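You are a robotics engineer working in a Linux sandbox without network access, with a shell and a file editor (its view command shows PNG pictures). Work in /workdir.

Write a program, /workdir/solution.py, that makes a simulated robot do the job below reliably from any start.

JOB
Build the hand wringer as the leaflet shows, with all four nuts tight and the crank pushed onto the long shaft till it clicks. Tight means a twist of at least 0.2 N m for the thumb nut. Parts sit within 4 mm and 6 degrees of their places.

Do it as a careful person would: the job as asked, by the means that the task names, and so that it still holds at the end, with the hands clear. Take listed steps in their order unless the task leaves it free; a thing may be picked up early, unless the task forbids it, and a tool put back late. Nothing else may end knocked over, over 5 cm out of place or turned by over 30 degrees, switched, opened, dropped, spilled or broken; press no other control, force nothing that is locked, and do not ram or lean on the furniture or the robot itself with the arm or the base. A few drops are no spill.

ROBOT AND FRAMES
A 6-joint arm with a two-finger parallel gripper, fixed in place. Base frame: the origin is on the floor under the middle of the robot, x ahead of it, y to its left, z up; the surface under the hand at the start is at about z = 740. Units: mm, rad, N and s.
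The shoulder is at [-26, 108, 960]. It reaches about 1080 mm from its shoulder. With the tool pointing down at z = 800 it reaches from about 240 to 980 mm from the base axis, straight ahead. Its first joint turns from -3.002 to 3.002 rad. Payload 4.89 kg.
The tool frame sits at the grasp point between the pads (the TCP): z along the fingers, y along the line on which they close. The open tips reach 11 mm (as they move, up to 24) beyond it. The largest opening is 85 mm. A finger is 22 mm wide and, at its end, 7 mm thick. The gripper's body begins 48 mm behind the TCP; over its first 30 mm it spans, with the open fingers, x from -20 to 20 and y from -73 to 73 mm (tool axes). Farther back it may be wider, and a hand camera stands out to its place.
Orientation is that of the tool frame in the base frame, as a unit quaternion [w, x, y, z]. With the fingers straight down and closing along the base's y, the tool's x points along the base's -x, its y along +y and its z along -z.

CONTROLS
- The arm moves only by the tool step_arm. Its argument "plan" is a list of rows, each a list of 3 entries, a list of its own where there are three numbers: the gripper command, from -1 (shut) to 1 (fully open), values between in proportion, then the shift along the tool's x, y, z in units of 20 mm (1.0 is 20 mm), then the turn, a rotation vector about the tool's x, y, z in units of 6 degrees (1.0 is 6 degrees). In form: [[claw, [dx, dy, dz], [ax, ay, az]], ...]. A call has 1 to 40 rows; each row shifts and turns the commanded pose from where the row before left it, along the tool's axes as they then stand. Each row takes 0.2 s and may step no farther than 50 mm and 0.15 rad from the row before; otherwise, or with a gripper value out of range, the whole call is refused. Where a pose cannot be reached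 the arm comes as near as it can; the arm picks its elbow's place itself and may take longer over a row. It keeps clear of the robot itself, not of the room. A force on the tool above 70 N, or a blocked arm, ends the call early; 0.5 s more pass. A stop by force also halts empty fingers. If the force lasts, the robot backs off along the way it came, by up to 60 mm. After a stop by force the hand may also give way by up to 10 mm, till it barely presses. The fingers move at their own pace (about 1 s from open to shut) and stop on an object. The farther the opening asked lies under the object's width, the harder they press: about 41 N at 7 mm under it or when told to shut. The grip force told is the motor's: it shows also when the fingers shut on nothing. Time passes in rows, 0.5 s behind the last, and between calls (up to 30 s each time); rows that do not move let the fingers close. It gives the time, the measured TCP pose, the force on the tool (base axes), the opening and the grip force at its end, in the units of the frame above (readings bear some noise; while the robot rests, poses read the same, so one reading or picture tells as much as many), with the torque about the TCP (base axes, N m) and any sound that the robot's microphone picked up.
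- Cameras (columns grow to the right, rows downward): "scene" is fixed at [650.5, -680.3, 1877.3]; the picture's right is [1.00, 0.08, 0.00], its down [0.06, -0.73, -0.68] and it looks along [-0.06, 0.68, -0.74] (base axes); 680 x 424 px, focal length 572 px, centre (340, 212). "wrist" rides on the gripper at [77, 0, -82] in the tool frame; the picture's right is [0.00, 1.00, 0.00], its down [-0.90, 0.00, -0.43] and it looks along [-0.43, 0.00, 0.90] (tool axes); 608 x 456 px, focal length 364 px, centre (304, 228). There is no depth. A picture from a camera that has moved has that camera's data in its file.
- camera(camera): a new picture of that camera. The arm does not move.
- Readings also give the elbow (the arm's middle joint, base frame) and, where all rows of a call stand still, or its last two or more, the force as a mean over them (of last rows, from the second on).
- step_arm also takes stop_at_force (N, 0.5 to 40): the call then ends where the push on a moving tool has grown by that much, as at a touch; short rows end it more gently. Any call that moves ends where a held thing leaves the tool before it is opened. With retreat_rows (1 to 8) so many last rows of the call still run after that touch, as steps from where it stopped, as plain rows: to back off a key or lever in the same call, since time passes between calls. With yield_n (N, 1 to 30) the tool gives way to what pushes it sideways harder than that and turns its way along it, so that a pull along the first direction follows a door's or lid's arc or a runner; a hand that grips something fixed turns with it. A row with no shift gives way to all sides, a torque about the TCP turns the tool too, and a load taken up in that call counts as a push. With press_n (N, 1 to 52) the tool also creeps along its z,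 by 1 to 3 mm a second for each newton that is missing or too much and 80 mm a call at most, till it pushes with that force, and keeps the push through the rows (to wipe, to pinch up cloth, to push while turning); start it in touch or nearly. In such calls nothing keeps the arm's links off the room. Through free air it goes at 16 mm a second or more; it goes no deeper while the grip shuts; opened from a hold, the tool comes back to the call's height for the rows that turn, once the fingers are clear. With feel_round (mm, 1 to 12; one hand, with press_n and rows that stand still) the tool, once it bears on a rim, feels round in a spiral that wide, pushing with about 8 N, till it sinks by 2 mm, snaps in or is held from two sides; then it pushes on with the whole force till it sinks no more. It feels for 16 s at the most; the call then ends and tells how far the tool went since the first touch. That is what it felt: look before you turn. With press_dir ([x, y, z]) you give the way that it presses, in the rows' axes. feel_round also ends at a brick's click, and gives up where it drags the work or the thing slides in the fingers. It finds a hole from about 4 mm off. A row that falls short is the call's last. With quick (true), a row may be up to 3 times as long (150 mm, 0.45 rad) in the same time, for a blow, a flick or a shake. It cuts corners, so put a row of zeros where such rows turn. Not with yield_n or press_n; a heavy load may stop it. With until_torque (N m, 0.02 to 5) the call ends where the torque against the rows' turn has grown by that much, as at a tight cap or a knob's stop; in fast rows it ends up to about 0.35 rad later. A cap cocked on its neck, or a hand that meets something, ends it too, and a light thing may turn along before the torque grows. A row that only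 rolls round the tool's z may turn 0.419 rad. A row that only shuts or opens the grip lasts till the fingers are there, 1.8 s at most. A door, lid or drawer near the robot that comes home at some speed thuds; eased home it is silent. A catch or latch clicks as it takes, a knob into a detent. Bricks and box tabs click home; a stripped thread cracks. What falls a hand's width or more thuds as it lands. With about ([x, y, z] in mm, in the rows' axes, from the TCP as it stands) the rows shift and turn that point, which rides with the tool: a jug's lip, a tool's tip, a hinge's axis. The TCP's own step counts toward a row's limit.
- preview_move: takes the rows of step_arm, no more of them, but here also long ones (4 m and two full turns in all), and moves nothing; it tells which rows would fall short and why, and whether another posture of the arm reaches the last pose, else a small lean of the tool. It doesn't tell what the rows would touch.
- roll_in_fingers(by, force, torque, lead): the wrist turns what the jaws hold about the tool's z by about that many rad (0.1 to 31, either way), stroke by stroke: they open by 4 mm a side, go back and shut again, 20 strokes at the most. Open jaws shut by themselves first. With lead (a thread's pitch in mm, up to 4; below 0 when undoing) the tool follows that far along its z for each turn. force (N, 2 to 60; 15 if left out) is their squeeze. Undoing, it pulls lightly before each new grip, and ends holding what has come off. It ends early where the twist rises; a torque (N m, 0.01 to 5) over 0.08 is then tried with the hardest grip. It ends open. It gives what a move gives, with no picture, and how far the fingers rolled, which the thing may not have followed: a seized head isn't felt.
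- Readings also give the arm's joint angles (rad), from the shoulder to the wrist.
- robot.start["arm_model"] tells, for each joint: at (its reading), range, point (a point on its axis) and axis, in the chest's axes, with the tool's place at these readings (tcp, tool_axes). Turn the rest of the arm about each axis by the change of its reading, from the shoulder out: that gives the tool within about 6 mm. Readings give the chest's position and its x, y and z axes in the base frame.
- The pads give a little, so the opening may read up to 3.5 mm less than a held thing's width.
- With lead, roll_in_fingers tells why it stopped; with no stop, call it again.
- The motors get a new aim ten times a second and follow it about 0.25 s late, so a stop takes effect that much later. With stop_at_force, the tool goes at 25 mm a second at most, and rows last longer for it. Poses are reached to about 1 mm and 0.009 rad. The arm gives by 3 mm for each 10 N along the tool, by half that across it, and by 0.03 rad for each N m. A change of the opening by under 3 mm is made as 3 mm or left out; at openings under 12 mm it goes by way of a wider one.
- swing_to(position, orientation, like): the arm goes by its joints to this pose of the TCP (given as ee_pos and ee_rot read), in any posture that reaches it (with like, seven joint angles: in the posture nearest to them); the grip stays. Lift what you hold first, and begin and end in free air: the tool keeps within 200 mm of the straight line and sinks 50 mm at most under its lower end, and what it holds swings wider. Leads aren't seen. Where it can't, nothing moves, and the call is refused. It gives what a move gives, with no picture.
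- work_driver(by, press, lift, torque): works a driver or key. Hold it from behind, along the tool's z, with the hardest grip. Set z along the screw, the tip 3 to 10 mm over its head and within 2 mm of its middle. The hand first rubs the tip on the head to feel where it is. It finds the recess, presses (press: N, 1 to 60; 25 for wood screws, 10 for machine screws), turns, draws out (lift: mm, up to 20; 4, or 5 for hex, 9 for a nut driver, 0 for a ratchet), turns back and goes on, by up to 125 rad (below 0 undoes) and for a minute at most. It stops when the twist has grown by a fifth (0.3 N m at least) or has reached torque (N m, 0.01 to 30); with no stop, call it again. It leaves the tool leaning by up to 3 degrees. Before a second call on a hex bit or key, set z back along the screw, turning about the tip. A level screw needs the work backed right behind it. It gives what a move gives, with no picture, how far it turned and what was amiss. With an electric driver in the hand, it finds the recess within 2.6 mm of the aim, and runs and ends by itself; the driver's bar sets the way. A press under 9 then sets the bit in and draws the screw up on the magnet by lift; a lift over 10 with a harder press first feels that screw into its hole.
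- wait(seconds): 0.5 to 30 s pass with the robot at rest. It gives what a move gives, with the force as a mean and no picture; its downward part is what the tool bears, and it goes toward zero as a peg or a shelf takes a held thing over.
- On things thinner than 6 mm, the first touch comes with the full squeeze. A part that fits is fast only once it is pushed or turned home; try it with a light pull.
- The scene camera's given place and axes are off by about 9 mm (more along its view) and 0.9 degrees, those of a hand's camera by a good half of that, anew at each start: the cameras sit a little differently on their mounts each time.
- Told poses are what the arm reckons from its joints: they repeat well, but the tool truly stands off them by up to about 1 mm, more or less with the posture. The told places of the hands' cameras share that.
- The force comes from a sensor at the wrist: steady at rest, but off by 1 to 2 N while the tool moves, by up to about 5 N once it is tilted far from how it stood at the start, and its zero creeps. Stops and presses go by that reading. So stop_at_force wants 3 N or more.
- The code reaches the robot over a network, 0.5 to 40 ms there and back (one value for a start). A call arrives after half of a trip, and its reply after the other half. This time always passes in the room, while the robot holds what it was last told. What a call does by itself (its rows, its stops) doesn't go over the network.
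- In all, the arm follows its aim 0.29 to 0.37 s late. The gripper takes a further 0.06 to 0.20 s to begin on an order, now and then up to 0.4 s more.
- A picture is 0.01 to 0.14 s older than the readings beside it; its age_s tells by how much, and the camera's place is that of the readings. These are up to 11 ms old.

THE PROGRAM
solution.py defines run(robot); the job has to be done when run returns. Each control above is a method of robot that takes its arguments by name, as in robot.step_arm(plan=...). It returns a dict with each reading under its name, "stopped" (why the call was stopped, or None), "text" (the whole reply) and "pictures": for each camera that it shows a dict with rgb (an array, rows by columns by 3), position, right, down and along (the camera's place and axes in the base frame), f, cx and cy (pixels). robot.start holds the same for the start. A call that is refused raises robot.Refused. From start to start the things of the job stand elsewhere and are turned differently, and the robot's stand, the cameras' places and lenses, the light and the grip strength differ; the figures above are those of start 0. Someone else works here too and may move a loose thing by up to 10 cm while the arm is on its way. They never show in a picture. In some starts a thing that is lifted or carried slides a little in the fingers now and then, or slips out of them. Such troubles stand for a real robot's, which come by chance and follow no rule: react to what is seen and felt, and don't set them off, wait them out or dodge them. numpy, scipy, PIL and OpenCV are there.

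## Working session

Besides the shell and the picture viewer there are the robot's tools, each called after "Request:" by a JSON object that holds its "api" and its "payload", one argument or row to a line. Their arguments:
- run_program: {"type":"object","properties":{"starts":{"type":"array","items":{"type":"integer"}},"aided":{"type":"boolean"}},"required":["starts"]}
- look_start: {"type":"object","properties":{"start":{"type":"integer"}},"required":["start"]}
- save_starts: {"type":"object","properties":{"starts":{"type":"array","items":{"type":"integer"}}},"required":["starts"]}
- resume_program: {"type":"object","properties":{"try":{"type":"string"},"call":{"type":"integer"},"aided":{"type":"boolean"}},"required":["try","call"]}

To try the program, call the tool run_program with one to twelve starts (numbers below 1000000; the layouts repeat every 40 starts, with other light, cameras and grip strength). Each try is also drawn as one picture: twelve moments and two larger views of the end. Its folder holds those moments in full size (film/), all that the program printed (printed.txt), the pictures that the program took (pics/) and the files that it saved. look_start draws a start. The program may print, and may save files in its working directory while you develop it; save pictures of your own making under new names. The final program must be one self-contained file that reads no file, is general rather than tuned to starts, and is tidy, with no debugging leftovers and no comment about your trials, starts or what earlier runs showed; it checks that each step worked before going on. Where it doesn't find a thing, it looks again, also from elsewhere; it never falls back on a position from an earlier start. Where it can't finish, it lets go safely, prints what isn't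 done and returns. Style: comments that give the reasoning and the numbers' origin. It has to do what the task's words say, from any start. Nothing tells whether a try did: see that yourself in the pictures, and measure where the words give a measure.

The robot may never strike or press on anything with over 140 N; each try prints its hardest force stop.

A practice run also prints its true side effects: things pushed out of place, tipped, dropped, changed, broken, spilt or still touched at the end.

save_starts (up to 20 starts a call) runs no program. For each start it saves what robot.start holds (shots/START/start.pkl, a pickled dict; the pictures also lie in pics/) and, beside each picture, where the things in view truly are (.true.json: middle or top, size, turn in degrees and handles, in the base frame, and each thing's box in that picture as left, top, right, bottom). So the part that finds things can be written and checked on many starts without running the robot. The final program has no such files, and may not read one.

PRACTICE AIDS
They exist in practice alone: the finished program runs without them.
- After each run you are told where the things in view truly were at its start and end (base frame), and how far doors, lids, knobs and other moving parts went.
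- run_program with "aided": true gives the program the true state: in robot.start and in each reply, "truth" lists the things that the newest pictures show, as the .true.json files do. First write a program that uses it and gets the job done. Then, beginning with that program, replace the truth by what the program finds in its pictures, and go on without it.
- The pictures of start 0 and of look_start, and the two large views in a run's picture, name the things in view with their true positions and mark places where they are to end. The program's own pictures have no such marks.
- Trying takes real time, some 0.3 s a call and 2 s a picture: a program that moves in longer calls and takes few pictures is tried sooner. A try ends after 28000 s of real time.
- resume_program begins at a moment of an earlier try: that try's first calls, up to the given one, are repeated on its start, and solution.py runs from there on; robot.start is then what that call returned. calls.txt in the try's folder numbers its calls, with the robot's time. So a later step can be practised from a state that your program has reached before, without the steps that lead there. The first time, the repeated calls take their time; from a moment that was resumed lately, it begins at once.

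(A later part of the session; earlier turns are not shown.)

```bash
cd /workdir && cat src/60_bench* src/70_holds*
```

```text
# --------------------------------------------------------------------------------------------
# The bench: what is where, and the looking that keeps this true
# --------------------------------------------------------------------------------------------

# Where the survey looks, in the frame's axes: x, y and the heading of the view (0: to the back).
# Different headings turn the camera about, which is what shows the error of its mount.
SURVEY = [(0, -60, 0), (-330, -60, 0), (-180, -120, -75), (-220, 230, 0), (40, 60, -130),
          (330, -120, 0), (330, 130, 0), (250, -40, 80)]
SECOND_SURVEY = [(-450, -150, 40), (-100, -250, 0), (200, -260, 0), (520, -150, 0), (500, 120, 40),
                 (150, 230, 30), (-60, 150, 60), (-350, 120, -40), (0, 0, 90)]
FOUND = 0.55  # share of edges: true fits have 0.6 to 0.85, false ones stay under 0.55
ALL_ROUND = np.arange(0, 2 * np.pi, rad(4))


def upright(T):
    """The base frame's axes at the origin of a pose, as a pose in that one's frame."""
    return pose(T[:3, :3].T, (0, 0, 0))


class Bench:
    def __init__(self, robot):
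        self.robot, self.arm, self.mount = robot, Arm(robot), Mount()
        self.table, self.off_table, self.things, self.frame = TABLE_Z, None, [], None
        self.held, self.in_hand = None, None  # the thing in the fingers, its pose in the tool frame
        self.lost_at = None  # where a part was last known that has not been looked for since
        self.floor = TABLE_Z + 290  # above the leaflet, the tallest thing, until all is located
        self.first_view = View(robot.start["pictures"]["wrist"], self.mount, self.arm.T,
                               self.arm.width)
        self.lens = inv(self.arm.T) @ self.first_view.told

    def others(self, *things):
        return [thing for thing in self.things if thing not in things]

    def loose(self, kind):
        return [thing for thing in self.things if thing.loose and thing.kind == kind]

    def missing(self):
        """The kinds of which a part is not accounted for."""
        return [kind for kind, count in KIT.items()
                if sum(thing.kind == kind for thing in self.things) < count]

    def strike_off(self, thing):
        self.things.remove(thing)
        self.lost_at = thing.middle

    def room(self, *without):
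        return Room(self.arm.kinematics, self.others(self.held, *without), self.table, self.floor)

    def inland(self, spots):
        """How far spots lie from the table's edge."""
        return self.off_table.query(spots * (1, 1, 0) + Z * self.table)[0]

    def way_to(self, T):
        """Poses of a clear way to T, or None."""
        arm = self.arm
        room = self.room().using(max(arm.width, arm.opening), self.held and self.held.model,
                                 self.in_hand)
        route = Route(room, arm.aim, T)
        poses = route.low(self.inland) if self.held else None
        if poses is None:
            poses = route.overhead(32 if self.held else 45)
        return None if poses is None else poses + [T]

    def go(self, T):
        """Moves to a pose on a clear way."""
        way = self.way_to(T)
        if way is None:
            raise Trouble("there is no clear way")
        if not self.arm.follow(way + [T]):
            raise Trouble(f"a move ended early ({self.arm.stopped or 'out of reach'})")

    def picture(self):
        picture = self.robot.camera(camera="wrist")["pictures"]["wrist"]
        if self.held:
            self.held.T = self.arm.T @ self.in_hand
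        return View(picture, self.mount, self.arm.T, self.arm.width)

    def look_at(self, target, heading, distance=430):
        """A picture of a spot, as near to this heading and as steep as the reach allows."""
        room = self.room().using(self.arm.opening)
        choices = itertools.product((0, 20, -20, 40, -40, 70, -70, 100, -100), (75, 65, 55, 45),
                                    (0, 40, 90))
        for aside, steep, back in sorted(choices, key=lambda c: abs(c[0]) / 20 - c[1] / 10 + c[2] / 50):
            bearing = turn(Z * (heading + rad(aside)))[:3, :3]
            along, right = bearing @ (np.cos(rad(steep)), 0, -np.sin(rad(steep))), bearing[:, 1]
            T = pose(np.c_[right, np.cross(along, right), along],
                     target - along * (distance + back)) @ inv(self.lens)
            if room.is_clear(T, 0 if self.floor else 20):
                try:
                    self.go(T)
                    return [self.picture()]
                except Trouble:
                    continue
        return []

    def look_round(self, F, spots):
        return [view for x, y, heading in spots
                for view in self.look_at(carry(F, (x, y, 0)), yaw_of(F) + rad(90 + heading))]

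    def facing_robot(self, F):
        """The frame is the same from both sides but for its label, which faces the worker."""
        return F if F[:3, 1] @ (F[:3, 3] - self.arm.kinematics.base) > 0 else F @ turn(Z * np.pi)

    def survey(self):
        """Calibrates the camera and locates everything."""
        # The scene camera is good to some 25 mm: enough to tell where to look.
        scene, frame = View(self.robot.start["pictures"]["scene"]), MODELS["frame"]
        probes = probes_of(frame, np.eye(4))
        F = self.facing_robot(sweep(probes, [scene], [], (flat(550, 0, TABLE_Z, 0), 450, 900),
                                    ALL_ROUND[:45], 1, cell=8.0)[0][0])
        self.arm.opening = FULL_OPENING
        views = [self.first_view]
        for spots in (SURVEY, SECOND_SURVEY):
            views += self.look_round(F, spots)
            self.table, misfit = calibrate(views, self.mount)
            if misfit < 1 and self.take_stock(views, flat(*F[:2, 3], self.table, yaw_of(F))):
                break
        if self.frame is None or not any(thing.kind == "leaflet" for thing in self.things):
            raise Trouble("the frame or the leaflet is not found")
        self.floor, self.off_table = None, self.map_table(views)

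    def map_table(self, views):
        """The spots that may not be table: they neither show its grey nor lie between the things."""
        spots = carry(self.frame.T, grid(np.arange(-720, 720, 15), np.arange(-450, 450, 15), [0]))
        votes = sum(view.sees(spots, self.things)
                    * (2 * sample(view.mask("table"), view.project(spots)[0]) - 1) for view in views)
        corners = np.vstack([carry(thing.T, thing.model.corners) for thing in self.things])
        between = Delaunay(corners[:, :2]).find_simplex(spots[:, :2]) >= 0
        return cKDTree(spots[(votes < 0.5) & ~between])

    def take_stock(self, views, F):
        """Lists all things afresh from the survey's views. Returns whether none is missing."""
        self.things, self.frame = [], None
        for kind in HOLED.values():  # first, since the green bar would mislead the frame's search
            self.adopt(kind, from_holes(kind, views, self.table), views)
        poses = sweep(probes_of(MODELS["frame"], np.eye(4)), views, self.things, (F, 120, 120),
                      rad(np.arange(-20, 21, 2)), 3)
        if not self.adopt("frame", [T for T, _ in poses], views, reach=5):
            return False
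        self.frame = self.things[-1]
        self.search(views, self.work_area())
        self.things += [Thing("cradle", flat(*roller.T[:2, 3], self.table, yaw_of(roller.T)))
                        for kind in ROLLERS for roller in self.loose(kind)]
        poses = sweep(leaflet_probes(), views, self.things,
                      (self.frame.T @ shift((-50, 240, 0)), 550, 170), rad(np.arange(-45, 46, 2)), 5)
        return self.adopt("leaflet", [T for T, _ in poses], views, reach=6) and not self.missing()

    def work_area(self):
        """All of the table that the arm can reach."""
        return self.frame.T @ shift((50, -20, 0)), 640, 360

    def adopt(self, kind, poses, views, reach=2.0, fallen=False):
        """Fits a kind's model from each pose and lists the best fits that are good enough."""
        model, tall = MODELS[kind], [thing for thing in self.things if not thing.loose]
        fits = [fit(model, T, views, tall, reach, axes=upright(T)) for T in poses]
        if fallen:  # it may lie on the frame's plate or on another part, if that fits clearly better
            fits += [(T, score - 0.06) for T, score in (
                fit(model, up(T, height), views, tall, reach, ANYHOW, upright(T))
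                for T in poses for height in (0, PLATE_TOP))]
        count = len(self.things)
        for T, score in sorted(fits, key=lambda found: -found[1]):
            thing = Thing(kind, T)
            if score < FOUND or sum(other.kind == kind for other in self.things) >= KIT.get(kind, 1):
                break
            paint = painted(model, T, views, tall)
            crowded = thing.loose and any(thing.overlaps(other) for other in self.others(self.held)
                                          if other.kind != "cradle")
            if (paint is None or paint > 0.4) and not crowded:
                self.things.append(thing)
        return len(self.things) > count

    def search(self, views, area, fallen=False):
        """Looks for the missing parts in an area of the views."""
        for kind in sorted(self.missing(), key=lambda kind: kind == "pan"):  # it has only its lines
            poses = from_holes(kind, views, self.table) if kind in HOLED.values() else []
            poses = [T for T in poses if all(gap(T, thing.T)[0] > 5 for thing in self.things)]
            for rest in rests(kind, fallen):
                poses += [T @ rest for T, score in sweep(probes_of(MODELS[kind], rest), views,
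                                                         self.things, area, ALL_ROUND, 5) if score > 0.25]
            self.adopt(kind, poses, views, 5, fallen)

    def review(self, views):
        """Checks the loose things that the views show: refines them, or strikes them off."""
        for thing in [thing for thing in self.others(self.held) if thing.loose]:
            others, points = self.others(thing), carry(thing.T, thing.model.skin[0][::7])
            if max(view.sees(points, others).mean() for view in views) > 0.45:
                T, score = fit(thing.model, thing.T, views, others, 2.0, axes=upright(thing.T))
                paint = painted(thing.model, T, views, others)  # unsure in the hand's own shade
                if score > FOUND + (-0.1 if paint is None or paint > 0.3 else 0.05):
                    thing.T = T
                else:
                    self.strike_off(thing)

    def find_again(self):
        """Looks from three sides where a part was lost, then everywhere, till none is missing."""
        self.arm.opening = FULL_OPENING
        views, area = [], self.work_area()
        if self.lost_at is not None:
            spot = np.r_[self.lost_at[:2], self.table]
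            outwards, area = np.arctan2(*(spot - self.arm.kinematics.base)[1::-1]), (shift(spot), 220, 220)
            for heading in rad([-75, 0, 75]):
                views += self.look_at(spot, outwards + heading, 340)
        for spots in ([], SURVEY, SECOND_SURVEY):
            views += self.look_round(self.frame.T, spots)
            if views:
                self.review(views)
                self.search(views, self.work_area() if spots else area, fallen=True)
            if not self.missing():
                break
        self.lost_at = None
# --------------------------------------------------------------------------------------------
# Ways to hold the parts, and their places
# --------------------------------------------------------------------------------------------

PINCH = 6.0  # the pads bear on a part about this far behind their tips
LENGTH = {**dict.fromkeys(BLOCKS, 72.0), "buffer": 22.0, "nut": 25.5}  # along the part's x
# Leaning outwards gains some 4 mm of reach for each degree.
LEANS = rad([0] + [sign * angle for angle in (6, 12, 18, 24, 30, 40, 50, 60) for sign in (1, -1)])


class Hold:
    """The tool's pose in a part's frame, for a grip at a spot with the pads closing along across."""

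    def __init__(self, spot, across, width, lean=0.0, ground=0.0, cost=0.0, spare=16.0, down=-Z):
        """ground: what lies under the pads, as a height against down. spare: extra opening."""
        rotation = np.c_[np.cross(across, down), across, down] @ turn(Y * lean)[:3, :3]
        # The lowest corner of the 22 mm wide pads stays 2.5 mm off the ground.
        lowest = -down @ spot - PINCH * np.cos(lean) - 11 * abs(np.sin(lean))
        spot = spot - down * max(ground + 2.5 - lowest, 0)
        self.T = pose(rotation, spot - rotation[:, 2] * (tip_reach(width) - PINCH))
        self.width, self.opening = width, min(width + spare, FULL_OPENING)
        self.lean, self.across, self.cost = lean, across, cost + abs(lean)


def holds_on(kind):
    """Yields (a turn of the part, a hold on the part so turned)."""
    same = np.eye(4)
    for lean in LEANS:
        if kind in ("nut", "buffer"):
            # A high grip passes over the frame's plate where a part lies close to it.
            for ground, spare, cost in ((0, 16, 0), (0, 8, 0.15), (PLATE_TOP, 10, 0.5)):
                hold = Hold(Z * 10, Y, LENGTH[kind], lean, ground, cost, spare)
                if ground and abs(lean) > rad(13):
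                    continue
                for yaw in np.arange(0, 2 * np.pi, rad(15)):
                    yield turn(Z * yaw), hold
        for side in (1, -1):
            if kind in BLOCKS:
                for z, cost in ((max(HEIGHT[kind] - 16, 10.5), 0), (HEIGHT[kind] - 1, 0.25)):
                    # A leaning hand grips off the middle, so that its palm stays between the studs.
                    along = -side * np.clip(75 * np.tan(lean), -14, 14)
                    for spare, tight in ((16, 0), (7, 0.1)):
                        yield same, Hold(X * along + Z * z, side * Y, 20, lean, cost=cost + tight,
                                         spare=spare)
                    # By an end; also askew, where the pads turn the block square as they shut.
                    for along, skew in itertools.product((-27, 27), rad([0, 12, -12, 24, -24])):
                        yield (shift(X * along) @ turn(Z * skew) @ shift(-X * along),
                               Hold(X * along + Z * z, side * Y, 20, lean, spare=9 + 40 * abs(skew),
                                    cost=cost + 0.4 + 4 * abs(skew)))
                    yield same, Hold(Z * z, side * X, LENGTH[kind], lean, cost=cost + 0.2)
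            elif kind in ROLLERS:
                # Off the middle towards the camera's end, so that the camera sees that end.
                for roll in rad([0, 10, -10, 20, -20]):
                    yield turn(X * roll), Hold(-side * 14 * X - 6 * Z, side * Y, 44, lean, -22,
                                               abs(roll), spare=14)
            elif kind == "top bar":
                for along, cost in ((32, 0), (0, 0.3), (-32, 0.6), (60, 0.7), (-60, 0.9)):
                    yield same, Hold(-side * along * X + 8.5 * Z, side * Y, 30.5, lean, cost=cost)
            elif kind == "pan":
                # By a wall: in its middle, off it, or aslant, where the pads tip the pan up.
                for wall, (along, tip) in itertools.product(
                        (48.5 * Y, -48.5 * Y, 78.5 * X, -78.5 * X),
                        ((0, 0), (25, 0), (-25, 0), (0, rad(8)), (0, rad(16)))):
                    edge = np.cross(Z, unit(wall))
                    yield (shift(wall) @ turn(edge * tip) @ shift(-wall),
                           Hold(wall + along * edge + 14 * Z, side * abs(unit(wall)), 3.0, lean, 3.5,
                                0.2 * abs(edge[1]) + abs(along) / 50 + 3 * tip, spare=20))
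            elif kind == "crank":  # it may lie on either side; by the hub, or by the arm's middle
                for way in (1, -1):
                    for spot, across, width, cost in ((X * 5.5, Z, 21.6, 0),
                                                      ((23.75, 0, -33), X, CRANK_PLATE, 0.2)):
                        yield same, Hold(np.array(spot), way * across, width, lean, -10.8, cost,
                                         spare=12, down=side * Y)


def turning_holds(kind, before, after):
    """Yields the holds in which a part can be turned about its x from one tilt to another: the
    hand leans one way as it takes the part, and the other way as it sets it down."""
    for aside, side in itertools.product(rad([0, 10, -10, 20, -20]), (1, -1)):
        down = carry(turn(-X * ((before + after) / 2 + aside)), -Z)
        hold = Hold(Z * (HEIGHT[kind] / 2 + 2), side * X, LENGTH[kind], ground=-99, spare=12, down=down)
        tips = grid((-11, 11), [0], [tip_reach(hold.width)])
        while min(carry(lying(kind, tilt) @ hold.T, tips)[:, 2].min() for tilt in (before, after)) < 2:
            hold.T = back(hold.T, 0.5)
        yield hold


HOLDS = {kind: list(holds_on(kind)) for kind in KIT}


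class Place:
    """Where a part belongs and how it gets there, in the frame's axes."""

    def __init__(self, name, kind, x=0.0, y=0.0):
        self.name, self.kind = name, kind
        self.thing, self.done = None, False  # the part that was put in; whether it was seen to sit
        self.T = flat(x, y, LEVEL[kind], np.pi / 2 if kind in BLOCKS else 0)
        self.axis = X if kind == "crank" else Z  # heights over the seat count along it
        # The heights at which the part may catch, and where its way in begins: clear of the studs,
        # but for the pan, which goes in between them, and the crank, which has to leave the shaft's
        # end in view.
        tips, shoulder = STUD_TOP - LEVEL[kind], SHOULDER - LEVEL[kind]
        self.ledges = {"pan": [], "buffer": [PIN_HEIGHT], "nut": [tips], "crank": [BORE_DEPTH],
                       **dict.fromkeys(ROLLERS, [])}.get(kind, [tips, shoulder])
        self.above = {"pan": 75, "crank": BORE_DEPTH + 25,
                      **dict.fromkeys(ROLLERS, tips + 22)}.get(kind, tips + 16)
        # How far a nut has been screwed down, and the hand's yaw in which the pads lie flat on it.
        self.turned, self.flats = 0.0, None

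    def poses(self, F):
        """All the poses in the base frame that come to the same."""
        steps = {"drive roller": 1, "nut": 12, "crank": 36}.get(self.kind, 2)
        first = turn(Z * np.pi / 2) if self.kind == "buffer" else np.eye(4)  # pads between the studs
        return [F @ self.T @ first @ turn(self.axis * 2 * np.pi * i / steps) for i in range(steps)]

    def suits(self, hold):
        """Whether the part can be put in with this hold at all."""
        if self.kind in BLOCKS:  # only a nearly upright hand over the middle fits between the studs
            palm = carry(hold.T, -Z * 63)
            return abs(hold.lean) < rad(13) and abs(hold.across[1]) == 1 and abs(palm[0]) < 4
        if self.kind == "crank":  # by the hub, with the camera on the handle's side
            return hold.T[0, 0] > 0.9 and hold.across[0] == 0
        return self.kind not in ("buffer", "nut") or abs(hold.lean) < rad(21)


def leaflet_order():
    """Steps 2 to 10 of the leaflet; step 1 is the frame, which stands ready."""
    def pair(kind):
        return [Place(f"{name} {kind}", kind, x) for name, x in (("left", -STUD_X), ("right", STUD_X))]

    # The nuts go on crosswise, so that the bar comes down level.
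    nuts = [Place(f"{row} {side} nut", "nut", x * STUD_X, y * STUD_Y) for row, side, x, y in (
        ("back", "left", -1, 1), ("front", "right", 1, -1), ("back", "right", 1, 1),
        ("front", "left", -1, -1))]
    return [Place("drip pan", "pan"), *pair("lower block"), Place("drive roller", "drive roller"),
            *pair("middle block"), Place("pressure roller", "pressure roller"), *pair("upper block"),
            *pair("buffer"), Place("top bar", "top bar"), *nuts,
            Place("crank", "crank", SHAFT_END - BORE_DEPTH)]
```

```bash
cd /workdir && cat src/80_choose* src/85_handle*
```

```text
# --------------------------------------------------------------------------------------------
# Choosing a hold
# --------------------------------------------------------------------------------------------

STAND_OFF = 75.0  # from this far back the camera sees a whole block past the fingers
STUD_ROOM = 78.0  # the studs pass beside the fingers up to here behind the TCP


class Planner(Bench):
    def __init__(self, robot):
        super().__init__(robot)
        self.places = leaflet_order()
        self.failed = []  # the tool's poses in grips that did not work

    def can_take(self, room, T, hold):
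        """Whether the hand gets to this grip on a part at T, and away with the part."""
        grip = T @ hold.T
        if self.arm.kinematics.joints(grip) is None or any(
                np.all(np.less(gap(grip, failed), (3, 0.1))) for failed in self.failed):
            return False
        opened, shut = room.using(hold.opening), room.using(hold.width)
        return (all(opened.is_clear(back(grip, d), 1.5 + d / 12) for d in (0, 15, 35, STAND_OFF))
                and all(shut.is_clear(up(grip, d), 1.5) for d in (0, 15, LIFT)))

    def axis_of(self, place):
        return self.frame.T[:3, :3] @ place.axis

    def lowest(self, place, tool):
        """How far above its seat a part is let go."""
        if place.kind in BLOCKS:  # lower down, the studs would meet the hand
            return max(self.table + STUD_TOP - STUD_ROOM - tool[2, 3], 0.0)
        return THREAD + 4.5 if place.kind == "nut" else 0.0  # a nut finds its thread best by itself

    def way_out(self, place, tool):
        """Where the hand goes from a part that it has put in."""
        return back(tool, 40) if place.kind == "crank" else up(tool, place.above + 5)

    def can_put(self, room, place, tool, leeway=0.0):
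        """Whether the hand gets in to this pose, in which the part is seated, and out again."""
        # The blocks' guide is the studs themselves; the hand passes them by a millimetre or two.
        need = (-2 if place.kind in BLOCKS else 2.5) - leeway
        return (all(room.is_clear(up(tool, h, self.axis_of(place)), need, leeway / 40)
                    for h in np.linspace(self.lowest(place, tool), place.above, 5))
                and room.is_clear(self.way_out(place, tool), 5 - leeway, leeway / 40))

    def goal_for(self, room, place, hold):
        """The pose of the place that the hand best reaches with this hold, or None."""
        if not place.suits(hold):
            return None
        room = room.using(hold.width + 8)
        goals = [goal for goal in place.poses(self.frame.T) if self.can_put(room, place, goal @ hold.T)]

        def cost(goal):  # the wrist little turned; the crank's arm hanging as low as may be
            return 0.1 * abs(self.arm.kinematics.joints(goal @ hold.T, 0.2)[5]) - goal[2, 2]

        return min(goals, key=cost, default=None)

    def options(self, things):
        """(thing, its pose, hold) for all holds in reach: upright ones first, and those that
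        turn the wrist least."""
        kinematics, options = self.arm.kinematics, []
        for thing in things:
            for turned, hold in [] if thing.tumbled else HOLDS[thing.kind]:
                q = kinematics.joints(thing.T @ turned @ hold.T)
                if q is not None:
                    options.append((hold.cost + 0.03 * abs(q[5]), (thing, thing.T @ turned, hold)))
        return [option for _, option in sorted(options, key=lambda option: option[0])]

    def plan(self, place):
        """(thing, its pose, hold, goal) to bring a part straight to a place, or None."""
        room = lru_cache(maxsize=None)(self.room)
        goal = lru_cache(maxsize=None)(lambda thing, hold: self.goal_for(room(thing), place, hold))
        for thing, T, hold in self.options(self.loose(place.kind)):
            if (place.suits(hold) and self.can_take(room(thing), T, hold)
                    and goal(thing, hold) is not None):
                return thing, T, hold, goal(thing, hold)
        return None

    def stack_before(self, place):
        """The parts that are still to go in ahead of a place, as they will sit."""
        return [Thing(other.kind, self.frame.T @ other.T)
                for other in self.places[:self.places.index(place)] if other.thing is None]

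    def stranded(self):
        """Yields (thing, place) for the parts that the growing stack would put out of reach."""
        fixed = [thing for thing in self.things if not thing.loose]
        for kind, place in {place.kind: place for place in self.places}.items():
            room = Room(self.arm.kinematics, fixed + self.stack_before(place), self.table)
            for thing in self.loose(kind):
                if not any(self.can_take(room, T, hold) for _, T, hold in self.options([thing])):
                    yield thing, place

    def plan_move(self, thing, place):
        """(thing, its pose, hold, spot) to move a part to where its place's hold gets at it, or None."""
        room = self.room(thing)
        later = Room(self.arm.kinematics, self.others(thing) + self.stack_before(place), self.table)
        fits = lru_cache(maxsize=None)(lambda hold: self.goal_for(later, place, hold) is not None)
        wanted = sorted(((turned, hold) for turned, hold in HOLDS[thing.kind]
                         if hold.cost < 0.6 and fits(hold)), key=lambda pair: pair[1].cost)
        handy = lru_cache(maxsize=None)(lambda i: any(
            self.can_take(later, spots[i] @ turned, hold) for turned, hold in wanted[:24]))
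        spots = list(self.free_spots(later, thing.model, thing.T)) if wanted else []
        takeable = (option for option in self.options([thing]) if self.can_take(room, *option[1:]))
        for _, T, hold in itertools.islice(takeable, 12):
            for i, spot in enumerate(spots):
                if self.can_take(room, spot, hold) and handy(i):
                    return thing, T, hold, spot
        return None

    def plan_righting(self, thing):
        """(thing, its pose, hold, spot) to turn a tumbled part a quarter towards upright, or else
        to bring it as it lies to where there is room for that; or None."""
        room, tilt = self.room(thing), np.arccos(np.clip(thing.T[2, 2], -1, 1))
        better = np.pi / 2 if tilt > rad(135) else 0
        righting = list(turning_holds(thing.kind, tilt, better))
        for after in (better, tilt):
            spots = list(self.free_spots(room, thing.model, thing.T @ turn(X * (after - tilt))))
            for hold in turning_holds(thing.kind, tilt, after):
                for spot in spots if self.can_take(room, thing.T, hold) else []:
                    if self.can_take(room, spot, hold) and any(
                            self.can_take(room, spot, other) for other in righting):
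                        return thing, thing.T, hold, spot
        return None

    def free_spots(self, room, model, T):
        """Yields poses on the table for a model that lies as in T: first those that are roomy,
        well in reach and near."""
        def spare(points, limit):
            return np.minimum(*(tree.query(points, distance_upper_bound=limit)[0]
                                for tree in (room.tree, self.off_table))).clip(0, limit)

        spots = carry(self.frame.T, grid(np.arange(-550, 551, 25), np.arange(-250, 251, 25), [0]))
        out = np.linalg.norm((spots - self.arm.kinematics.base)[:, :2], axis=1)
        cost = (np.maximum(abs(out - 650) - 150, 0) / 2 + np.linalg.norm(spots - T[:3, 3], axis=1) / 15
                - spare(spots + Z * 10, model.size + 60))
        resting = shift((*-carry(T, model.middle)[:2], -carry(T, model.corners)[:, 2].min())) @ T
        for i in np.argsort(cost)[:160:2]:
            for yaw in np.arange(0, 2 * np.pi, rad(30)):
                spot = flat(*spots[i], yaw) @ resting
                if spare(carry(spot, model.skin[0][::5]), 21).min() > 20:
                    yield spot
# --------------------------------------------------------------------------------------------
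# Taking parts and putting them down
# --------------------------------------------------------------------------------------------

# How far a part may sit from where it was gripped (tool axes): as a rule by the arm's millimetre.
# If it slides, it goes along the pads and turns between them, but hardly any other way.
AS_GRIPPED, SLID = (1, 0.5, 1, 0.01, 0.015, 0.01), (4, 0.5, 4, 0.01, 0.1, 0.01)


class Handler(Planner):
    def fetch(self, place):
        """Takes a part for this place; returns the pose it is to get there. A part that lies too
        far off or too cramped for the hold that its place needs is first moved to a free spot,
        and so is one that the growing stack would put out of reach."""
        for _ in range(14):
            if self.lost_at is not None or not self.loose(place.kind):
                self.find_again()
            if not self.loose(place.kind):
                raise Trouble(f"the {place.kind} is not found")
            if any(self.move(thing, its_place) for thing, its_place in self.stranded()):
                continue
            plan = self.plan(place)
            if plan is not None:
                if self.take(*plan[:3]):
                    return plan[3]
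            elif not any(self.move(thing, place) for thing in self.loose(place.kind)):
                raise Trouble(f"no hold on the {place.kind} is in reach")
        raise Trouble(f"the {place.kind} could not be taken")

    def move(self, thing, place):
        """Brings a part to a better spot on the table. Returns False if there is no way to."""
        plan = self.plan_righting(thing) if thing.tumbled else self.plan_move(thing, place)
        if plan is not None and self.take(*plan[:3]):
            self.set_down(plan[3])
        return plan is not None

    def take(self, thing, T, hold):
        """Grips and lifts a thing. Returns False, with nothing moved, if the plan is outdated."""
        arm, turned = self.arm, inv(thing.T) @ T
        arm.opening = hold.opening
        self.go(back(T @ hold.T, STAND_OFF))
        self.review([self.picture()])
        moved, T = gap(T, thing.T @ turned)[0] > 1, thing.T @ turned
        if thing not in self.things or (moved and not self.can_take(self.room(thing), T, hold)):
            return False
        self.lay, thing.T, grip = thing.T, T, T @ hold.T
        arm.line(back(grip, 30))
        if not (arm.line(grip, step=4, stop_at_force=8) and self.shut_on(thing, hold)):
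            arm.line(back(grip, STAND_OFF))
            self.failed.append(grip)
            self.strike_off(thing)
            raise Trouble(f"the fingers did not get hold of the {thing.kind}")
        if not arm.line(up(grip, LIFT), step=7):
            raise Trouble(f"the {thing.kind} did not come up ({arm.stopped})")
        return True

    def shut_on(self, thing, hold):
        """Shuts the fingers, and opens them again unless they stop at the thing's width."""
        arm = self.arm
        arm.set_opening(max(hold.width - 9, 0))  # the full squeeze
        arm.rest()
        # Rubber gives by 4 mm; on nothing, the fingers go on to the opening asked.
        if not max(hold.width - 6, 0.8) < arm.width < hold.width + 2.5:
            arm.set_opening(hold.opening)
            return False
        self.held, self.hold = thing, hold
        self.in_hand, arm.grasp = inv(arm.T) @ thing.T, arm.width
        return True

    def measure(self, view):
        """Finds how the held part sits in the fingers."""
        held = self.held
        pads = view.tool @ shift(Z * (tip_reach(self.hold.width) - PINCH))

        def fitted(swing, reach, freedom):
            T = pads @ turn(Y * swing) @ inv(pads) @ held.T
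            return fit(held.model, T, [view], (), reach, freedom, inv(T) @ pads)

        # One view tells little along its line of sight, so a slide has to fit clearly better.
        T, score = fitted(0, 1.5, AS_GRIPPED)
        score += 0.04
        for swing in rad([0, 6, -6, 13, -13, 20, -20, 28, -28]):
            if swing == 0 or score < 0.64:
                T, score = best_of([(T, score), fitted(swing, 3.0, SLID)])
        if score < 0.42:
            raise Trouble(f"the {held.kind} is not seen in the fingers")
        held.T, self.in_hand = T, inv(view.tool) @ T

    def let_go(self, spare=10):
        self.arm.set_opening(min(self.hold.width + spare, FULL_OPENING))
        self.arm.rest(2)
        self.held, self.in_hand = None, None

    def set_down(self, spot):
        """Puts the held part on the table."""
        arm, thing = self.arm, self.held
        self.go(up(spot @ inv(self.in_hand), LIFT))
        with contextlib.suppress(Trouble):  # the table is felt in any case
            self.measure(self.picture())
        tool = spot @ inv(self.in_hand)
        if arm.line(up(tool, 8), step=6, stop_at_force=6):
            arm.line(up(tool, -3), step=1, stop_at_force=4)
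        thing.T = spot
        self.let_go(self.hold.opening - self.hold.width)
        arm.line(back(arm.aim, 45))

    def put_aside(self):
        """Puts the held part on any free spot, lying as it did before it was taken."""
        room = self.room()
        hand = room.using(self.hold.opening)
        for spot in self.free_spots(room, self.held.model, self.lay):
            tool = spot @ inv(self.in_hand)
            if (hand.is_clear(tool, 1.5) and hand.is_clear(back(tool, 45), 5)
                    and self.way_to(up(tool, LIFT))):
                return self.set_down(spot)
        raise Trouble(f"there is no free spot for the {self.held.kind}")

    def free_hand(self):
        """After trouble: puts a part that is still held on the table, or strikes off a fallen one."""
        if self.held and self.arm.grasp:
            with contextlib.suppress(Slip):
                self.put_aside()
        if self.held:
            self.held.T = self.arm.T @ self.in_hand
            self.strike_off(self.held)
            self.held, self.in_hand = None, None
            self.arm.line(up(self.arm.aim, 40), step=8, stop_at_force=10)
```

```bash
cd /workdir && cat src/90_build* src/99_run* dev/run_dev.py dev/full.py
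```

```text
# --------------------------------------------------------------------------------------------
# Building
# --------------------------------------------------------------------------------------------

TIGHT = 0.38  # N m: nearly twice what the task asks, and under the 0.5 at which the pads slip


class Slide:
    """The straight way of a held part onto its seat."""

    def __init__(self, arm, seated, axis, part):
        """seated: the tool's pose at its end. part: the part as it will sit there."""
        self.arm, self.seated, self.axis, self.part = arm, seated, axis, part

    def at(self, height):
        return up(self.seated, height, self.axis)

    @property
    def height(self):
        return (self.arm.T[:3, 3] - self.seated[:3, 3]) @ self.axis

    def wiggle(self, radius):
        """Leans on what is in the way with some 6 N and circles, so that the part can slip in."""
        pressed, middle, poses = self.at(self.height - 2), self.part.middle, []
        circle = np.tile(ring((0, 0, 0), self.axis, radius, 8), (3, 1))
        for t, offset in zip(np.linspace(0, 1, len(circle)), circle):
            # The turn is out of step with the circle and moves the part's ends half as far.
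            angle = 0.5 * radius / self.part.model.size * np.sin(4.2 * np.pi * t)
            growth = 0.4 + 0.6 * t
            poses.append(shift(middle + growth * offset) @ turn(self.axis * growth * angle)
                         @ shift(-middle) @ pressed)
        self.arm.follow(poses + [pressed] * 2)

    def work_down(self, height, beyond=0.0):
        """Lowers the part gently to a height. Returns whether it got there."""
        for radius in (1.8, 2.4, 3.5, None):
            self.arm.line(self.at(height - beyond), step=1, stop_at_force=7)
            if self.height < height + 2:
                return True
            if radius:
                self.wiggle(radius)
        return False

    def lower(self, ledges, lowest):
        """Brings the part down, slowly wherever it may catch. Returns whether it got down."""
        for ledge in ledges + [lowest]:
            if self.height > ledge + 9:
                self.arm.line(self.at(ledge + (3 if ledge else 8)), step=5, stop_at_force=10)
            if not self.work_down(max(ledge - 4, lowest), 0 if ledge else 3):
                return False
        return True

    def click_home(self):
        """Works the crank onto its shaft and pushes, 10 N harder each time, till it clicks."""
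        self.arm.heard = ""
        if not self.lower([BORE_DEPTH], BORE_DEPTH - 9):
            return False
        for _ in range(4):  # beyond 40 N the hub slides in the fingers
            self.arm.line(self.at(min(self.height, 0) - 18), step=1, stop_at_force=10)
            if "snap" in self.arm.heard or "click" in self.arm.heard:
                self.arm.line(self.at(self.height - 1.5))  # a last 5 N, so that it is fully home
                self.arm.line(self.at(self.height))
                return True
        return False


class Builder(Handler):
    tight = False  # whether all four nuts are

    # ---- putting a part in ----

    def marks_for(self, place, goal, tool):
        """What the part goes onto, and the tool's poses from which the camera sees that."""
        F = self.frame.T
        if place.kind == "pan" or place.kind in ROLLERS:  # ribs and grooves take up a millimetre
            return [], []
        if place.kind == "crank":
            return [Thing("shaft end", F @ shift((SHAFT_END, 0, LEVEL["crank"])))], []
        if place.kind == "buffer":
            marks = [min((thing for thing in self.things if thing.kind == "upper block"),
                         key=lambda thing: gap(thing.T, goal)[0])]
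            nearest = 0
        else:
            holes = carry(goal, [centre for centre, _, _ in self.held.model.holes])
            tips = [tip for tip in carry(F, grid((-STUD_X, STUD_X), (-STUD_Y, STUD_Y), [STUD_TOP]))
                    if np.linalg.norm((holes - tip)[:, :2], axis=1).min() < 3]
            along = carry(inv(tool), tips)[:, 0]
            nearest = along.max()
            marks = [Thing("stud tip", pose(F[:3, :3], tip))
                     for tip, x in zip(tips, along) if x > nearest - 5]
        # The tool stands aside along its x, which brings the nearest stud or pin out of the part's shade.
        wanted = {"top bar": 50, "buffer": 30, "nut": 35}.get(place.kind, 58)
        return marks, [tool @ shift(offset) for offset in (X * (nearest - wanted), Y * 24, -Y * 24)]

    def sight(self, place, goal):
        """Looks at the held part and its place in one picture, so that the arm's and the camera's
        errors cancel. Returns the way in."""
        axis = self.axis_of(place)
        tool = up(goal @ inv(self.in_hand), place.above, axis)
        marks, stands = self.marks_for(place, goal, tool)
        room = self.room().using(self.arm.width, self.held.model, self.in_hand)
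        self.go(next((T for T in stands if room.is_clear(T, 6)), tool))
        view = self.picture()
        self.measure(view)
        hiding = [self.held] + ([self.frame] if place.kind == "buffer" else [])
        freedom = (2, 2, 2 * (place.kind == "crank"), 0, 0, 0)  # the roller has play along its axis
        fits = [(mark, *fit(mark.model, mark.T, [view], hiding, 2.0, freedom)) for mark in marks]
        offsets = [T[:3, 3] - mark.T[:3, 3] for mark, T, score in fits if score > 0.45]
        offset = np.mean(offsets, 0) if offsets else np.zeros(3)
        seated = shift(offset) @ goal @ inv(self.in_hand)
        if not self.can_put(self.room().using(self.hold.width + 8), place, seated, leeway=3.5):
            raise Trouble(f"the {place.kind} has shifted too far in the fingers")
        return Slide(self.arm, seated, axis, Thing(place.kind, goal))

    def put_on(self, place, goal):
        """Brings the held part onto its seat, lets go and draws back. Returns the way it went."""
        arm = self.arm
        for _ in range(3):
            slide = self.sight(place, goal)
            arm.line(slide.at(place.above), step=10)
            try:
                if (slide.click_home() if place.kind == "crank"
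                        else slide.lower(place.ledges, self.lowest(place, slide.seated))):
                    break
                arm.line(slide.at(place.above), step=5)
            except Slip:  # it may well have dropped into its place; the check will tell
                if place.kind == "crank":
                    raise
                break
        else:
            raise Trouble(f"the {place.name} does not go on")
        self.held.T = self.frame.T @ place.T if place.kind == "crank" else goal  # a crank swings down
        self.let_go()
        arm.line(self.way_out(place, slide.seated), step=12)
        return slide

    def is_seated(self, place, thing, goal):
        """Finds a part that was put in, on its seat or stuck on the way there."""
        seat, views = up(goal, THREAD * (place.kind == "nut")), [self.picture()]
        for heading in (50, -50, None):
            heights = [0] if heading else np.arange(0, place.above - 10, 5)
            T, score = best_of(fit(thing.model, up(seat, height), views, self.others(thing), 2.0,
                                   (2, 2, 5, 0.03, 0.03, 0.03)) for height in heights)
            # The task allows 4 mm and 6 degrees, and the frame is located to about 1 mm.
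            if score > FOUND and gap(seat, T)[0] < 3 and gap(seat, T)[1] < rad(4):
                thing.T = goal
                return True
            if heading:
                views += self.look_at(seat[:3, 3], yaw_of(self.frame.T) + rad(90 + heading), 300)
        if score < FOUND - 0.1:
            self.strike_off(thing)
            raise Trouble(f"the {place.name} is not at its place")
        thing.T = T
        return False

    def take_back(self, place, thing, slide):
        """Grips a part that has stuck and lifts it off again, if the fingers get at it."""
        arm, offset = self.arm, twist(slide.part.T, thing.T)[:3]
        offset[2] = max(offset[2], self.lowest(place, slide.seated))
        above = shift(offset * (1, 1, 0)) @ slide.at(place.above)
        arm.opening = self.hold.width + 10
        self.go(above)
        if arm.line(shift(offset) @ slide.seated, step=3, stop_at_force=8):
            self.shut_on(thing, self.hold)
        arm.line(above, step=5)

    def fill(self, place):
        """Fetches a part and puts it in its place, anew if it does not come down on its seat."""
        goal = self.fetch(place)
        thing = self.held
        for attempt in range(3):
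            if self.held:
                slide = self.put_on(place, goal)
            # The crank has clicked; it is looked at when it has swung out.
            place.done = place.kind == "crank" or self.is_seated(place, thing, goal)
            if place.done or attempt == 2:  # then the parts that follow may still press it down
                break
            self.take_back(place, thing, slide)
        thing.loose, place.thing = False, thing

    # ---- the nuts ----

    def stroke_for(self, place):
        """(the angle, the nut's pose at its start, the hold) of the longest stroke on a nut.

        The hand turns about the stud, so it may lean as the reach demands; roll_in_fingers could
        only turn about the tool's own axis.
        """
        room, seat = self.room(place.thing).using(36), self.frame.T @ place.T
        step, best = rad(5), (0, None, None)
        for lean in LEANS[abs(LEANS) < rad(31)]:
            hold = Hold(Z * 11, Y, 24.0, lean, spare=12)
            free = [all(room.is_clear(up(seat @ turn(-Z * i * step) @ hold.T, h), 1.5) for h in (0, 30))
                    for i in range(72)]
            for first in range(72):  # 285 degrees at most, which the wrist can turn without unwinding
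                count = next((i for i in range(58) if not free[(first + i) % 72]), 58) - 1
                if count * step > best[0]:
                    best = count * step, seat @ turn(-Z * first * step), hold
            if best[0] > rad(90):
                break
        if best[0] < rad(20):
            raise Trouble(f"the {place.name} cannot be turned")
        return best

    def screw(self, place, angle, firmly):
        """Turns a nut on by an angle, stroke by stroke. Returns the angle after which it was
        tight, or None."""
        arm, start = self.arm, place.turned
        span, seat, hold = self.stroke_for(place)
        if firmly and place.flats is not None:
            # The pads find a flat every 45 degrees. Begun on one, the hand's turn is the nut's.
            skip = (yaw_of(seat @ hold.T) - place.flats) % rad(45)
            if span - skip > rad(30):
                span, seat = span - skip, seat @ turn(-Z * skip)
        # A pure roll may be three times as fast as other rows. But the stop by torque comes late
        # in fast rows, and counts from the call's start; so a firm stroke is slow, and one call long.
        fast = 0.13 if hold.lean else 0.39
        step = 0.07 if firmly else fast
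        strokes = int(np.ceil(angle / min(span, (Arm.MAX_ROWS - 4) * step)))

        def way(first, last, step):  # the buffers give by about a millimetre
            height = max(THREAD - PITCH * place.turned / (2 * np.pi), -1)
            return [up(seat @ turn(-Z * yaw) @ hold.T, height)
                    for yaw in np.r_[spaced([first], [last], step)[:, 0], last]]

        arm.opening, grip = hold.opening, way(0, 0, step)[0]
        self.go(up(grip, 25))
        if not arm.line(grip, step=4, stop_at_force=8):
            arm.line(up(grip, 25))
            raise Trouble(f"the fingers do not get onto the {place.name}")
        for stroke in range(strokes):
            if stroke:
                arm.follow(way(angle / strokes, 0, fast))
            arm.set_opening(0 if firmly else hold.width - 3)
            before, idle = arm.T, arm.torque[2]
            arm.follow(way(0, angle / strokes, step), until_torque=TIGHT)
            turned = -rotvec(arm.T @ inv(before))[2]
            place.turned += turned if turned > -0.2 else turned + 2 * np.pi
            # Weak pads may slip before the stop; the twist that they keep up then counts.
            tight = "torque" in (arm.stopped or "") or arm.torque[2] - idle > TIGHT - 0.06
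            place.flats = yaw_of(arm.T) + rad(10) * tight  # less the pads' give
            gripped = abs(arm.width - hold.width) < 3
            arm.set_opening(hold.opening)
            if tight or not gripped:
                break
        arm.line(up(arm.aim, 30))
        if not gripped:
            raise Trouble(f"the {place.name} is not felt between the fingers")
        return place.turned - start if tight else None

    def tighten(self, nuts):
        """Goes round crosswise, under half a turn at a time, until no nut gives any more: each
        one that is tightened presses the buffer together and so eases its neighbour."""
        firm_rounds = 0
        for _ in range(16):
            angles = [self.screw(place, 2.5, firmly=True) for place in nuts]
            firm_rounds = 0 if None in angles else firm_rounds + 1
            if firm_rounds > 4 or (firm_rounds > 1 and max(angles) < rad(22)):
                self.tight = True
                return
        raise Trouble("the nuts do not get tight")

    # ---- the crank ----

    def find_crank(self, place):
        """Looks at the crank on its shaft; returns its angle from hanging straight down."""
        F, crank, views = self.frame.T, place.thing, []
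        seat = F @ place.T
        for heading in (160, 110, 210):
            views += self.look_at(carry(seat, X * 30), yaw_of(F) + rad(heading), 300)
            T, score = best_of(fit(crank.model, seat @ turn(X * angle), views, self.others(crank), 4.0,
                                   (3, 2, 2, 0.2, 0.02, 0.02)) for angle in rad(np.arange(0, 360, 12)))
            if score > FOUND and gap(seat, T)[0] < 5:
                crank.T, angle = T, rotvec(inv(seat) @ T)[0]
                place.done = abs(angle) < rad(5)
                return angle
        place.done = False
        raise Trouble("the crank is not seen on its shaft")

    def hang_crank(self, place):
        """The leaflet shows the crank hanging down, but friction stops its swing some degrees
        short. The half-open fingers lead its handle the rest of the way."""
        arm, angle = self.arm, self.find_crank(place)
        if abs(angle) < rad(3):
            return
        room = self.room(place.thing).using(45)
        handle = [carry(self.frame.T @ place.T @ turn(X * a), (HUB_LENGTH + 40, 0, -CRANK_THROW))
                  for a in spaced([angle], [0], 0.06)[:, 0]]
        for lean, side in itertools.product(LEANS[:7], (-1, 1)):
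            hold = pose(self.frame.T[:3, :3], (0, 0, 0)) @ Hold(np.zeros(3), side * Y, 21, lean, -20).T
            way = [shift(point) @ hold for point in handle]
            if all(room.is_clear(T, 2) for T in way + [back(way[0], 50), back(way[-1], 50)]):
                arm.opening = 45
                self.go(back(way[0], 50))
                if arm.line(way[0], step=5, stop_at_force=6):
                    arm.set_opening(26)
                    arm.follow(way + way[-1:] * 2, stop_at_force=10)
                    arm.set_opening(21.5)
                    arm.set_opening(45)
                arm.line(back(arm.aim, 50))
                if abs(self.find_crank(place)) > rad(4):
                    raise Trouble("the crank does not hang straight down")
                return

    # ---- the whole job ----

    def persist(self, step, *arguments):
        """Does a step; after trouble it frees the hand and tries again."""
        for attempt in range(1, 7):
            try:
                return step(*arguments)
            except Trouble as trouble:
                if attempt == 6:
                    raise
                print(f"Trying again, since {trouble}.")
                self.free_hand()

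    def run_down(self, place):
        """5 of the 5.6 or more turns that bring a nut down onto the bar."""
        self.screw(place, max(10 * np.pi - place.turned, 0.1), firmly=False)

    def build(self):
        self.persist(self.survey)
        nuts = [place for place in self.places if place.kind == "nut"]
        for place in self.places:
            self.persist(self.fill, place)
            if place in nuts:
                self.persist(self.run_down, place)
            if place is nuts[-1]:
                self.persist(self.tighten, nuts)
        self.persist(self.hang_crank, self.places[-1])

    def withdraw(self):
        """Lets go of what is held, on the table or else on what lies below, and takes the hand up."""
        arm = self.arm
        with contextlib.suppress(Trouble):
            self.free_hand()
        with contextlib.suppress(Trouble):
            if self.held:
                arm.line(up(arm.aim, self.table - arm.aim[2, 3]), step=3, stop_at_force=5)
                self.let_go()
                arm.line(back(arm.aim, 45))
            self.go(self.room().raised(arm.aim, self.table + STUD_TOP + 100))

    def undone(self):
        return ([f"the {place.name} is not in its place" for place in self.places if not place.done]
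                + ["the nuts are not tight"] * (not self.tight))
def run(robot):
    builder = Builder(robot)
    try:
        builder.build()
    except Trouble as trouble:
        print(f"Stopping, since {trouble}.")
    builder.withdraw()
    undone = builder.undone()
    print("Not done: " + "; ".join(undone) + "." if undone else "The wringer is built.")
import pickle,time,os
LOG=open('log.txt','w')
def log(*a,**k):
    print(*a,file=LOG,flush=True,**k)
np.set_printoptions(precision=2,suppress=True,linewidth=170)
class Spy:
    def __init__(s,r): s.r=r; s.start=r.start; s.Refused=r.Refused; s.n=0; s.pics=0; SPY.append(s)
    def __getattr__(s,name):
        f=getattr(s.r,name)
        def g(**k):
            o=f(**k); s.n+=1
            if name=='camera': s.pics+=1; log(f'#{s.n} camera {s.pics}'); return o
            kk={a:b for a,b in k.items() if a!='plan'}
            extra=[l for l in o['text'].split('\n') if not l.startswith(('clock','ee_','contact_force','torque:','grip_width','finger_force','joint','elbow','chest','mean force'))]
            extra=' | '.join(extra).replace('the force on the tool changed by as much as was asked; the commanded pose now lies on the row\'s line, as far along as the tool got','F')
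            log(f'#{s.n} t{o["clock"]:.0f}',name[:4],len(k.get('plan',[])),kk or '',np.round(o['ee_pos'],1),'F',np.round(o.get('mean force') or o['contact_force'],1),'M',np.round(o['torque'],2),'w',o['grip_width'],o['finger_force'],extra,end=' ' if name=='step_arm' else '\n')
            return o
        return g
_print=print
def print(*a,**k):
    if 'file' in k: return _print(*a,**k)
    log(*a)
    if not str(a[0]).startswith(' '): _print(f'[{SPY[0].n if SPY else 0}]',*a)
SPY=[]
def overlay(view,things,sc=1.5):
    im=cv2.resize(view.rgb,None,fx=sc,fy=sc,interpolation=cv2.INTER_CUBIC)
    for model,T,others in things:
        c=Contour(model,T,view,others,0.3)
        if len(c.place):
            for p,q in zip(c.pixels,c.pull(T,0.25)[1]):
                cv2.circle(im,tuple(np.round(((p+0.5)*sc-0.5)*16).astype(int)),12,(0,255,255) if q>0.4 else (255,0,255),-1,cv2.LINE_AA,4)
    return im
_fit=fit; _picture=Bench.picture; SHOT={}; FITS={}
def fit(model,T,views,others=(),*a,**k):
    T2,sc=_fit(model,T,views,others,*a,**k)
    if len(views)==1 and id(views[0]) in SHOT:
        n=SHOT[id(views[0])]; name=[kk for kk,m in MODELS.items() if m is model]
        FITS.setdefault(n,[]).append((model,T2,[copy.copy(o) for o in others]))
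        log('      fit',n,name,round(sc,2),'d',np.round(views[0].tool[:3,:3].T@(T2[:3,3]-T[:3,3]),2),np.round(np.degrees(views[0].tool[:3,:3].T@rotvec(T2@inv(T))),2))
        cv2.imwrite(f'fit{n:03d}.jpg',overlay(views[0],FITS[n])[...,::-1])
    return T2,sc
KEEP=[]
def picture(self):
    v=_picture(self); SHOT[id(v)]=self.robot.pics; KEEP.append(v)
    pickle.dump(dict(rgb=v.rgb,told=v.told,tool=v.tool,opening=v.opening,focal=v.focal,centre=v.centre,error=v.mount.error),open(f'v{self.robot.pics:03d}.pkl','wb'))
    return v
Bench.picture=picture
def save_state(b,name):
    places=b.places
    th=[(t.kind,t.T,t.loose) for t in b.things]
    pickle.dump(dict(n=b.robot.n,things=th,error=b.mount.error,table=b.table,off=b.off_table.data,lens=b.lens,K=b.arm.kinematics.__dict__,aim=b.arm.aim,opening=b.arm.opening,
       turned=[p.turned for p in places],places=[b.things.index(p.thing) if p.thing in b.things else None for p in places]),open(name,'wb'))
    log('STATE',name,'after call',b.robot.n)
def load_state(robot,path):
    d=pickle.load(open(path,'rb')); b=Builder.__new__(Builder); b.robot=robot
    a=Arm.__new__(Arm); a.robot=robot; a.kinematics=Kinematics.__new__(Kinematics); a.kinematics.__dict__.update(d['K']); a.read(robot.start); a.aim=d["aim"]; a.doubt=np.diag(Arm.NOISE**2)/6; a.opening=d['opening']; a.grasp=None; a.heard=''; b.arm=a
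    b.mount=Mount(); b.mount.error=d['error']; b.table=d['table']; b.off_table=cKDTree(d['off']); b.lens=d['lens']; b.floor=None; b.held=b.in_hand=b.lost_at=None; b.failed=[]
    b.things=[]
    for k,T,l in d['things']:
        t=Thing(k,T); t.loose=l; b.things.append(t)
    b.frame=[t for t in b.things if t.kind=='frame'][0]; places=leaflet_order()
    for p,i in zip(places,d['places']): p.thing=None if i is None else b.things[i]; p.done=i is not None
    for p,t in zip(places,d.get('turned',[])): p.turned=t
    b.places=places; robot.n=d['n']; return b
_read=Arm.read; _follow=Arm.follow
def follow(self,poses,**k):
    r=_follow(self,poses,**k); log('err',np.round(self.T[:3,3]-self.aim[:3,3],1),np.round(np.degrees(rotvec(self.T@inv(self.aim))),1)); return r
Arm.follow=follow

_fill=Builder.fill; _tighten=Builder.tighten
def fill(self,place):
    i=self.places.index(place)
    if not os.path.exists(f'state{i}.pkl'): save_state(self,f'state{i}.pkl')
    log('=====',place.name); return _fill(self,place)
def tighten(self,nuts):
    save_state(self,'state_tighten.pkl'); return _tighten(self,nuts)
Builder.fill=fill; Builder.tighten=tighten
_take=Builder.take
def take(self,thing,T,hold):
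    log('  TAKE',thing.kind,np.round((inv(self.frame.T)@T)[:3,3]),'lean',round(np.degrees(hold.lean)),'across',hold.across,'cost',round(hold.cost,2))
    r=_take(self,thing,T,hold)
    if not r: print('take failed',thing.kind)
    return r
Builder.take=take
_set_down=Builder.set_down
def set_down(self,spot):
    print('set down',self.held.kind,np.round((inv(self.frame.T)@spot)[:2,3])); return _set_down(self,spot)
Builder.set_down=set_down

_seated=Builder.is_seated; _best=best_of; LAST=[None]
def best_of(f):
    LAST[0]=_best(f); return LAST[0]
def is_seated(self,place,thing,goal):
    seat=up(goal,THREAD*(place.kind=='nut')); n=self.robot.pics
    try: r=_seated(self,place,thing,goal)
    finally:
        T,s=LAST[0]; log('   check',place.name,np.round(twist(seat,T)[:3],1),np.round(np.degrees(twist(seat,T)[3:]),1),round(s,2),'views',self.robot.pics-n)
    if not r: print('not seated',place.name,np.round(twist(seat,T)[:3],1),round(np.degrees(gap(seat,T)[1]),1),round(s,2))
    return r
Builder.is_seated=is_seated
_screw=Builder.screw
def screw(self,place,angle,firmly):
    r=_screw(self,place,angle,firmly); log('   screw',place.name,r and round(np.degrees(r)),round(place.turned/2/np.pi,2)); return r
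Builder.screw=screw
_fc=Builder.find_crank
def find_crank(self,place):
    try: return _fc(self,place)
    finally:
        T,s=LAST[0]; seat=self.frame.T@place.T; print('crank',np.round((inv(seat)@T)[:3,3],1),round(np.degrees(rotvec(inv(seat)@T)[0]),1),round(s,2))
Builder.find_crank=find_crank
_measure=Builder.measure
def measure(self,view):
    T0=self.held.T; _measure(self,view); T=self.held.T
    log('   MEASURE',self.held.kind,np.round(view.tool[:3,:3].T@(T[:3,3]-T0[:3,3]),1),np.round(np.degrees(view.tool[:3,:3].T@rotvec(T@inv(T0))),1),round(LAST[0][1],2))
Builder.measure=measure
_wiggle=Slide.wiggle
def wiggle(self,radius):
    log('   WIGGLE',self.part.kind,radius,round(self.height,1)); _wiggle(self,radius)
Slide.wiggle=wiggle
_fa=Bench.find_again
def find_again(self):
    m=self.missing(); old=list(self.things); n=self.robot.pics; _fa(self)
    new=[(t.kind,np.round((inv(self.frame.T)@t.T)[:3,3]).tolist(),round(np.degrees(np.arccos(min(t.T[2,2],1))))) for t in self.things if t not in old]
    print('looked for',m,'pics',n+1,self.robot.pics,'found',new,'missing',self.missing())
Bench.find_again=find_again
_run=run
def run(robot):
    import traceback
    t=time.process_time()
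    try: _run(Spy(robot))
    except Exception: _print(traceback.format_exc()[-900:])
    _print('calls',SPY[0].n,'pics',SPY[0].pics,'cpu',round(time.process_time()-t))
```

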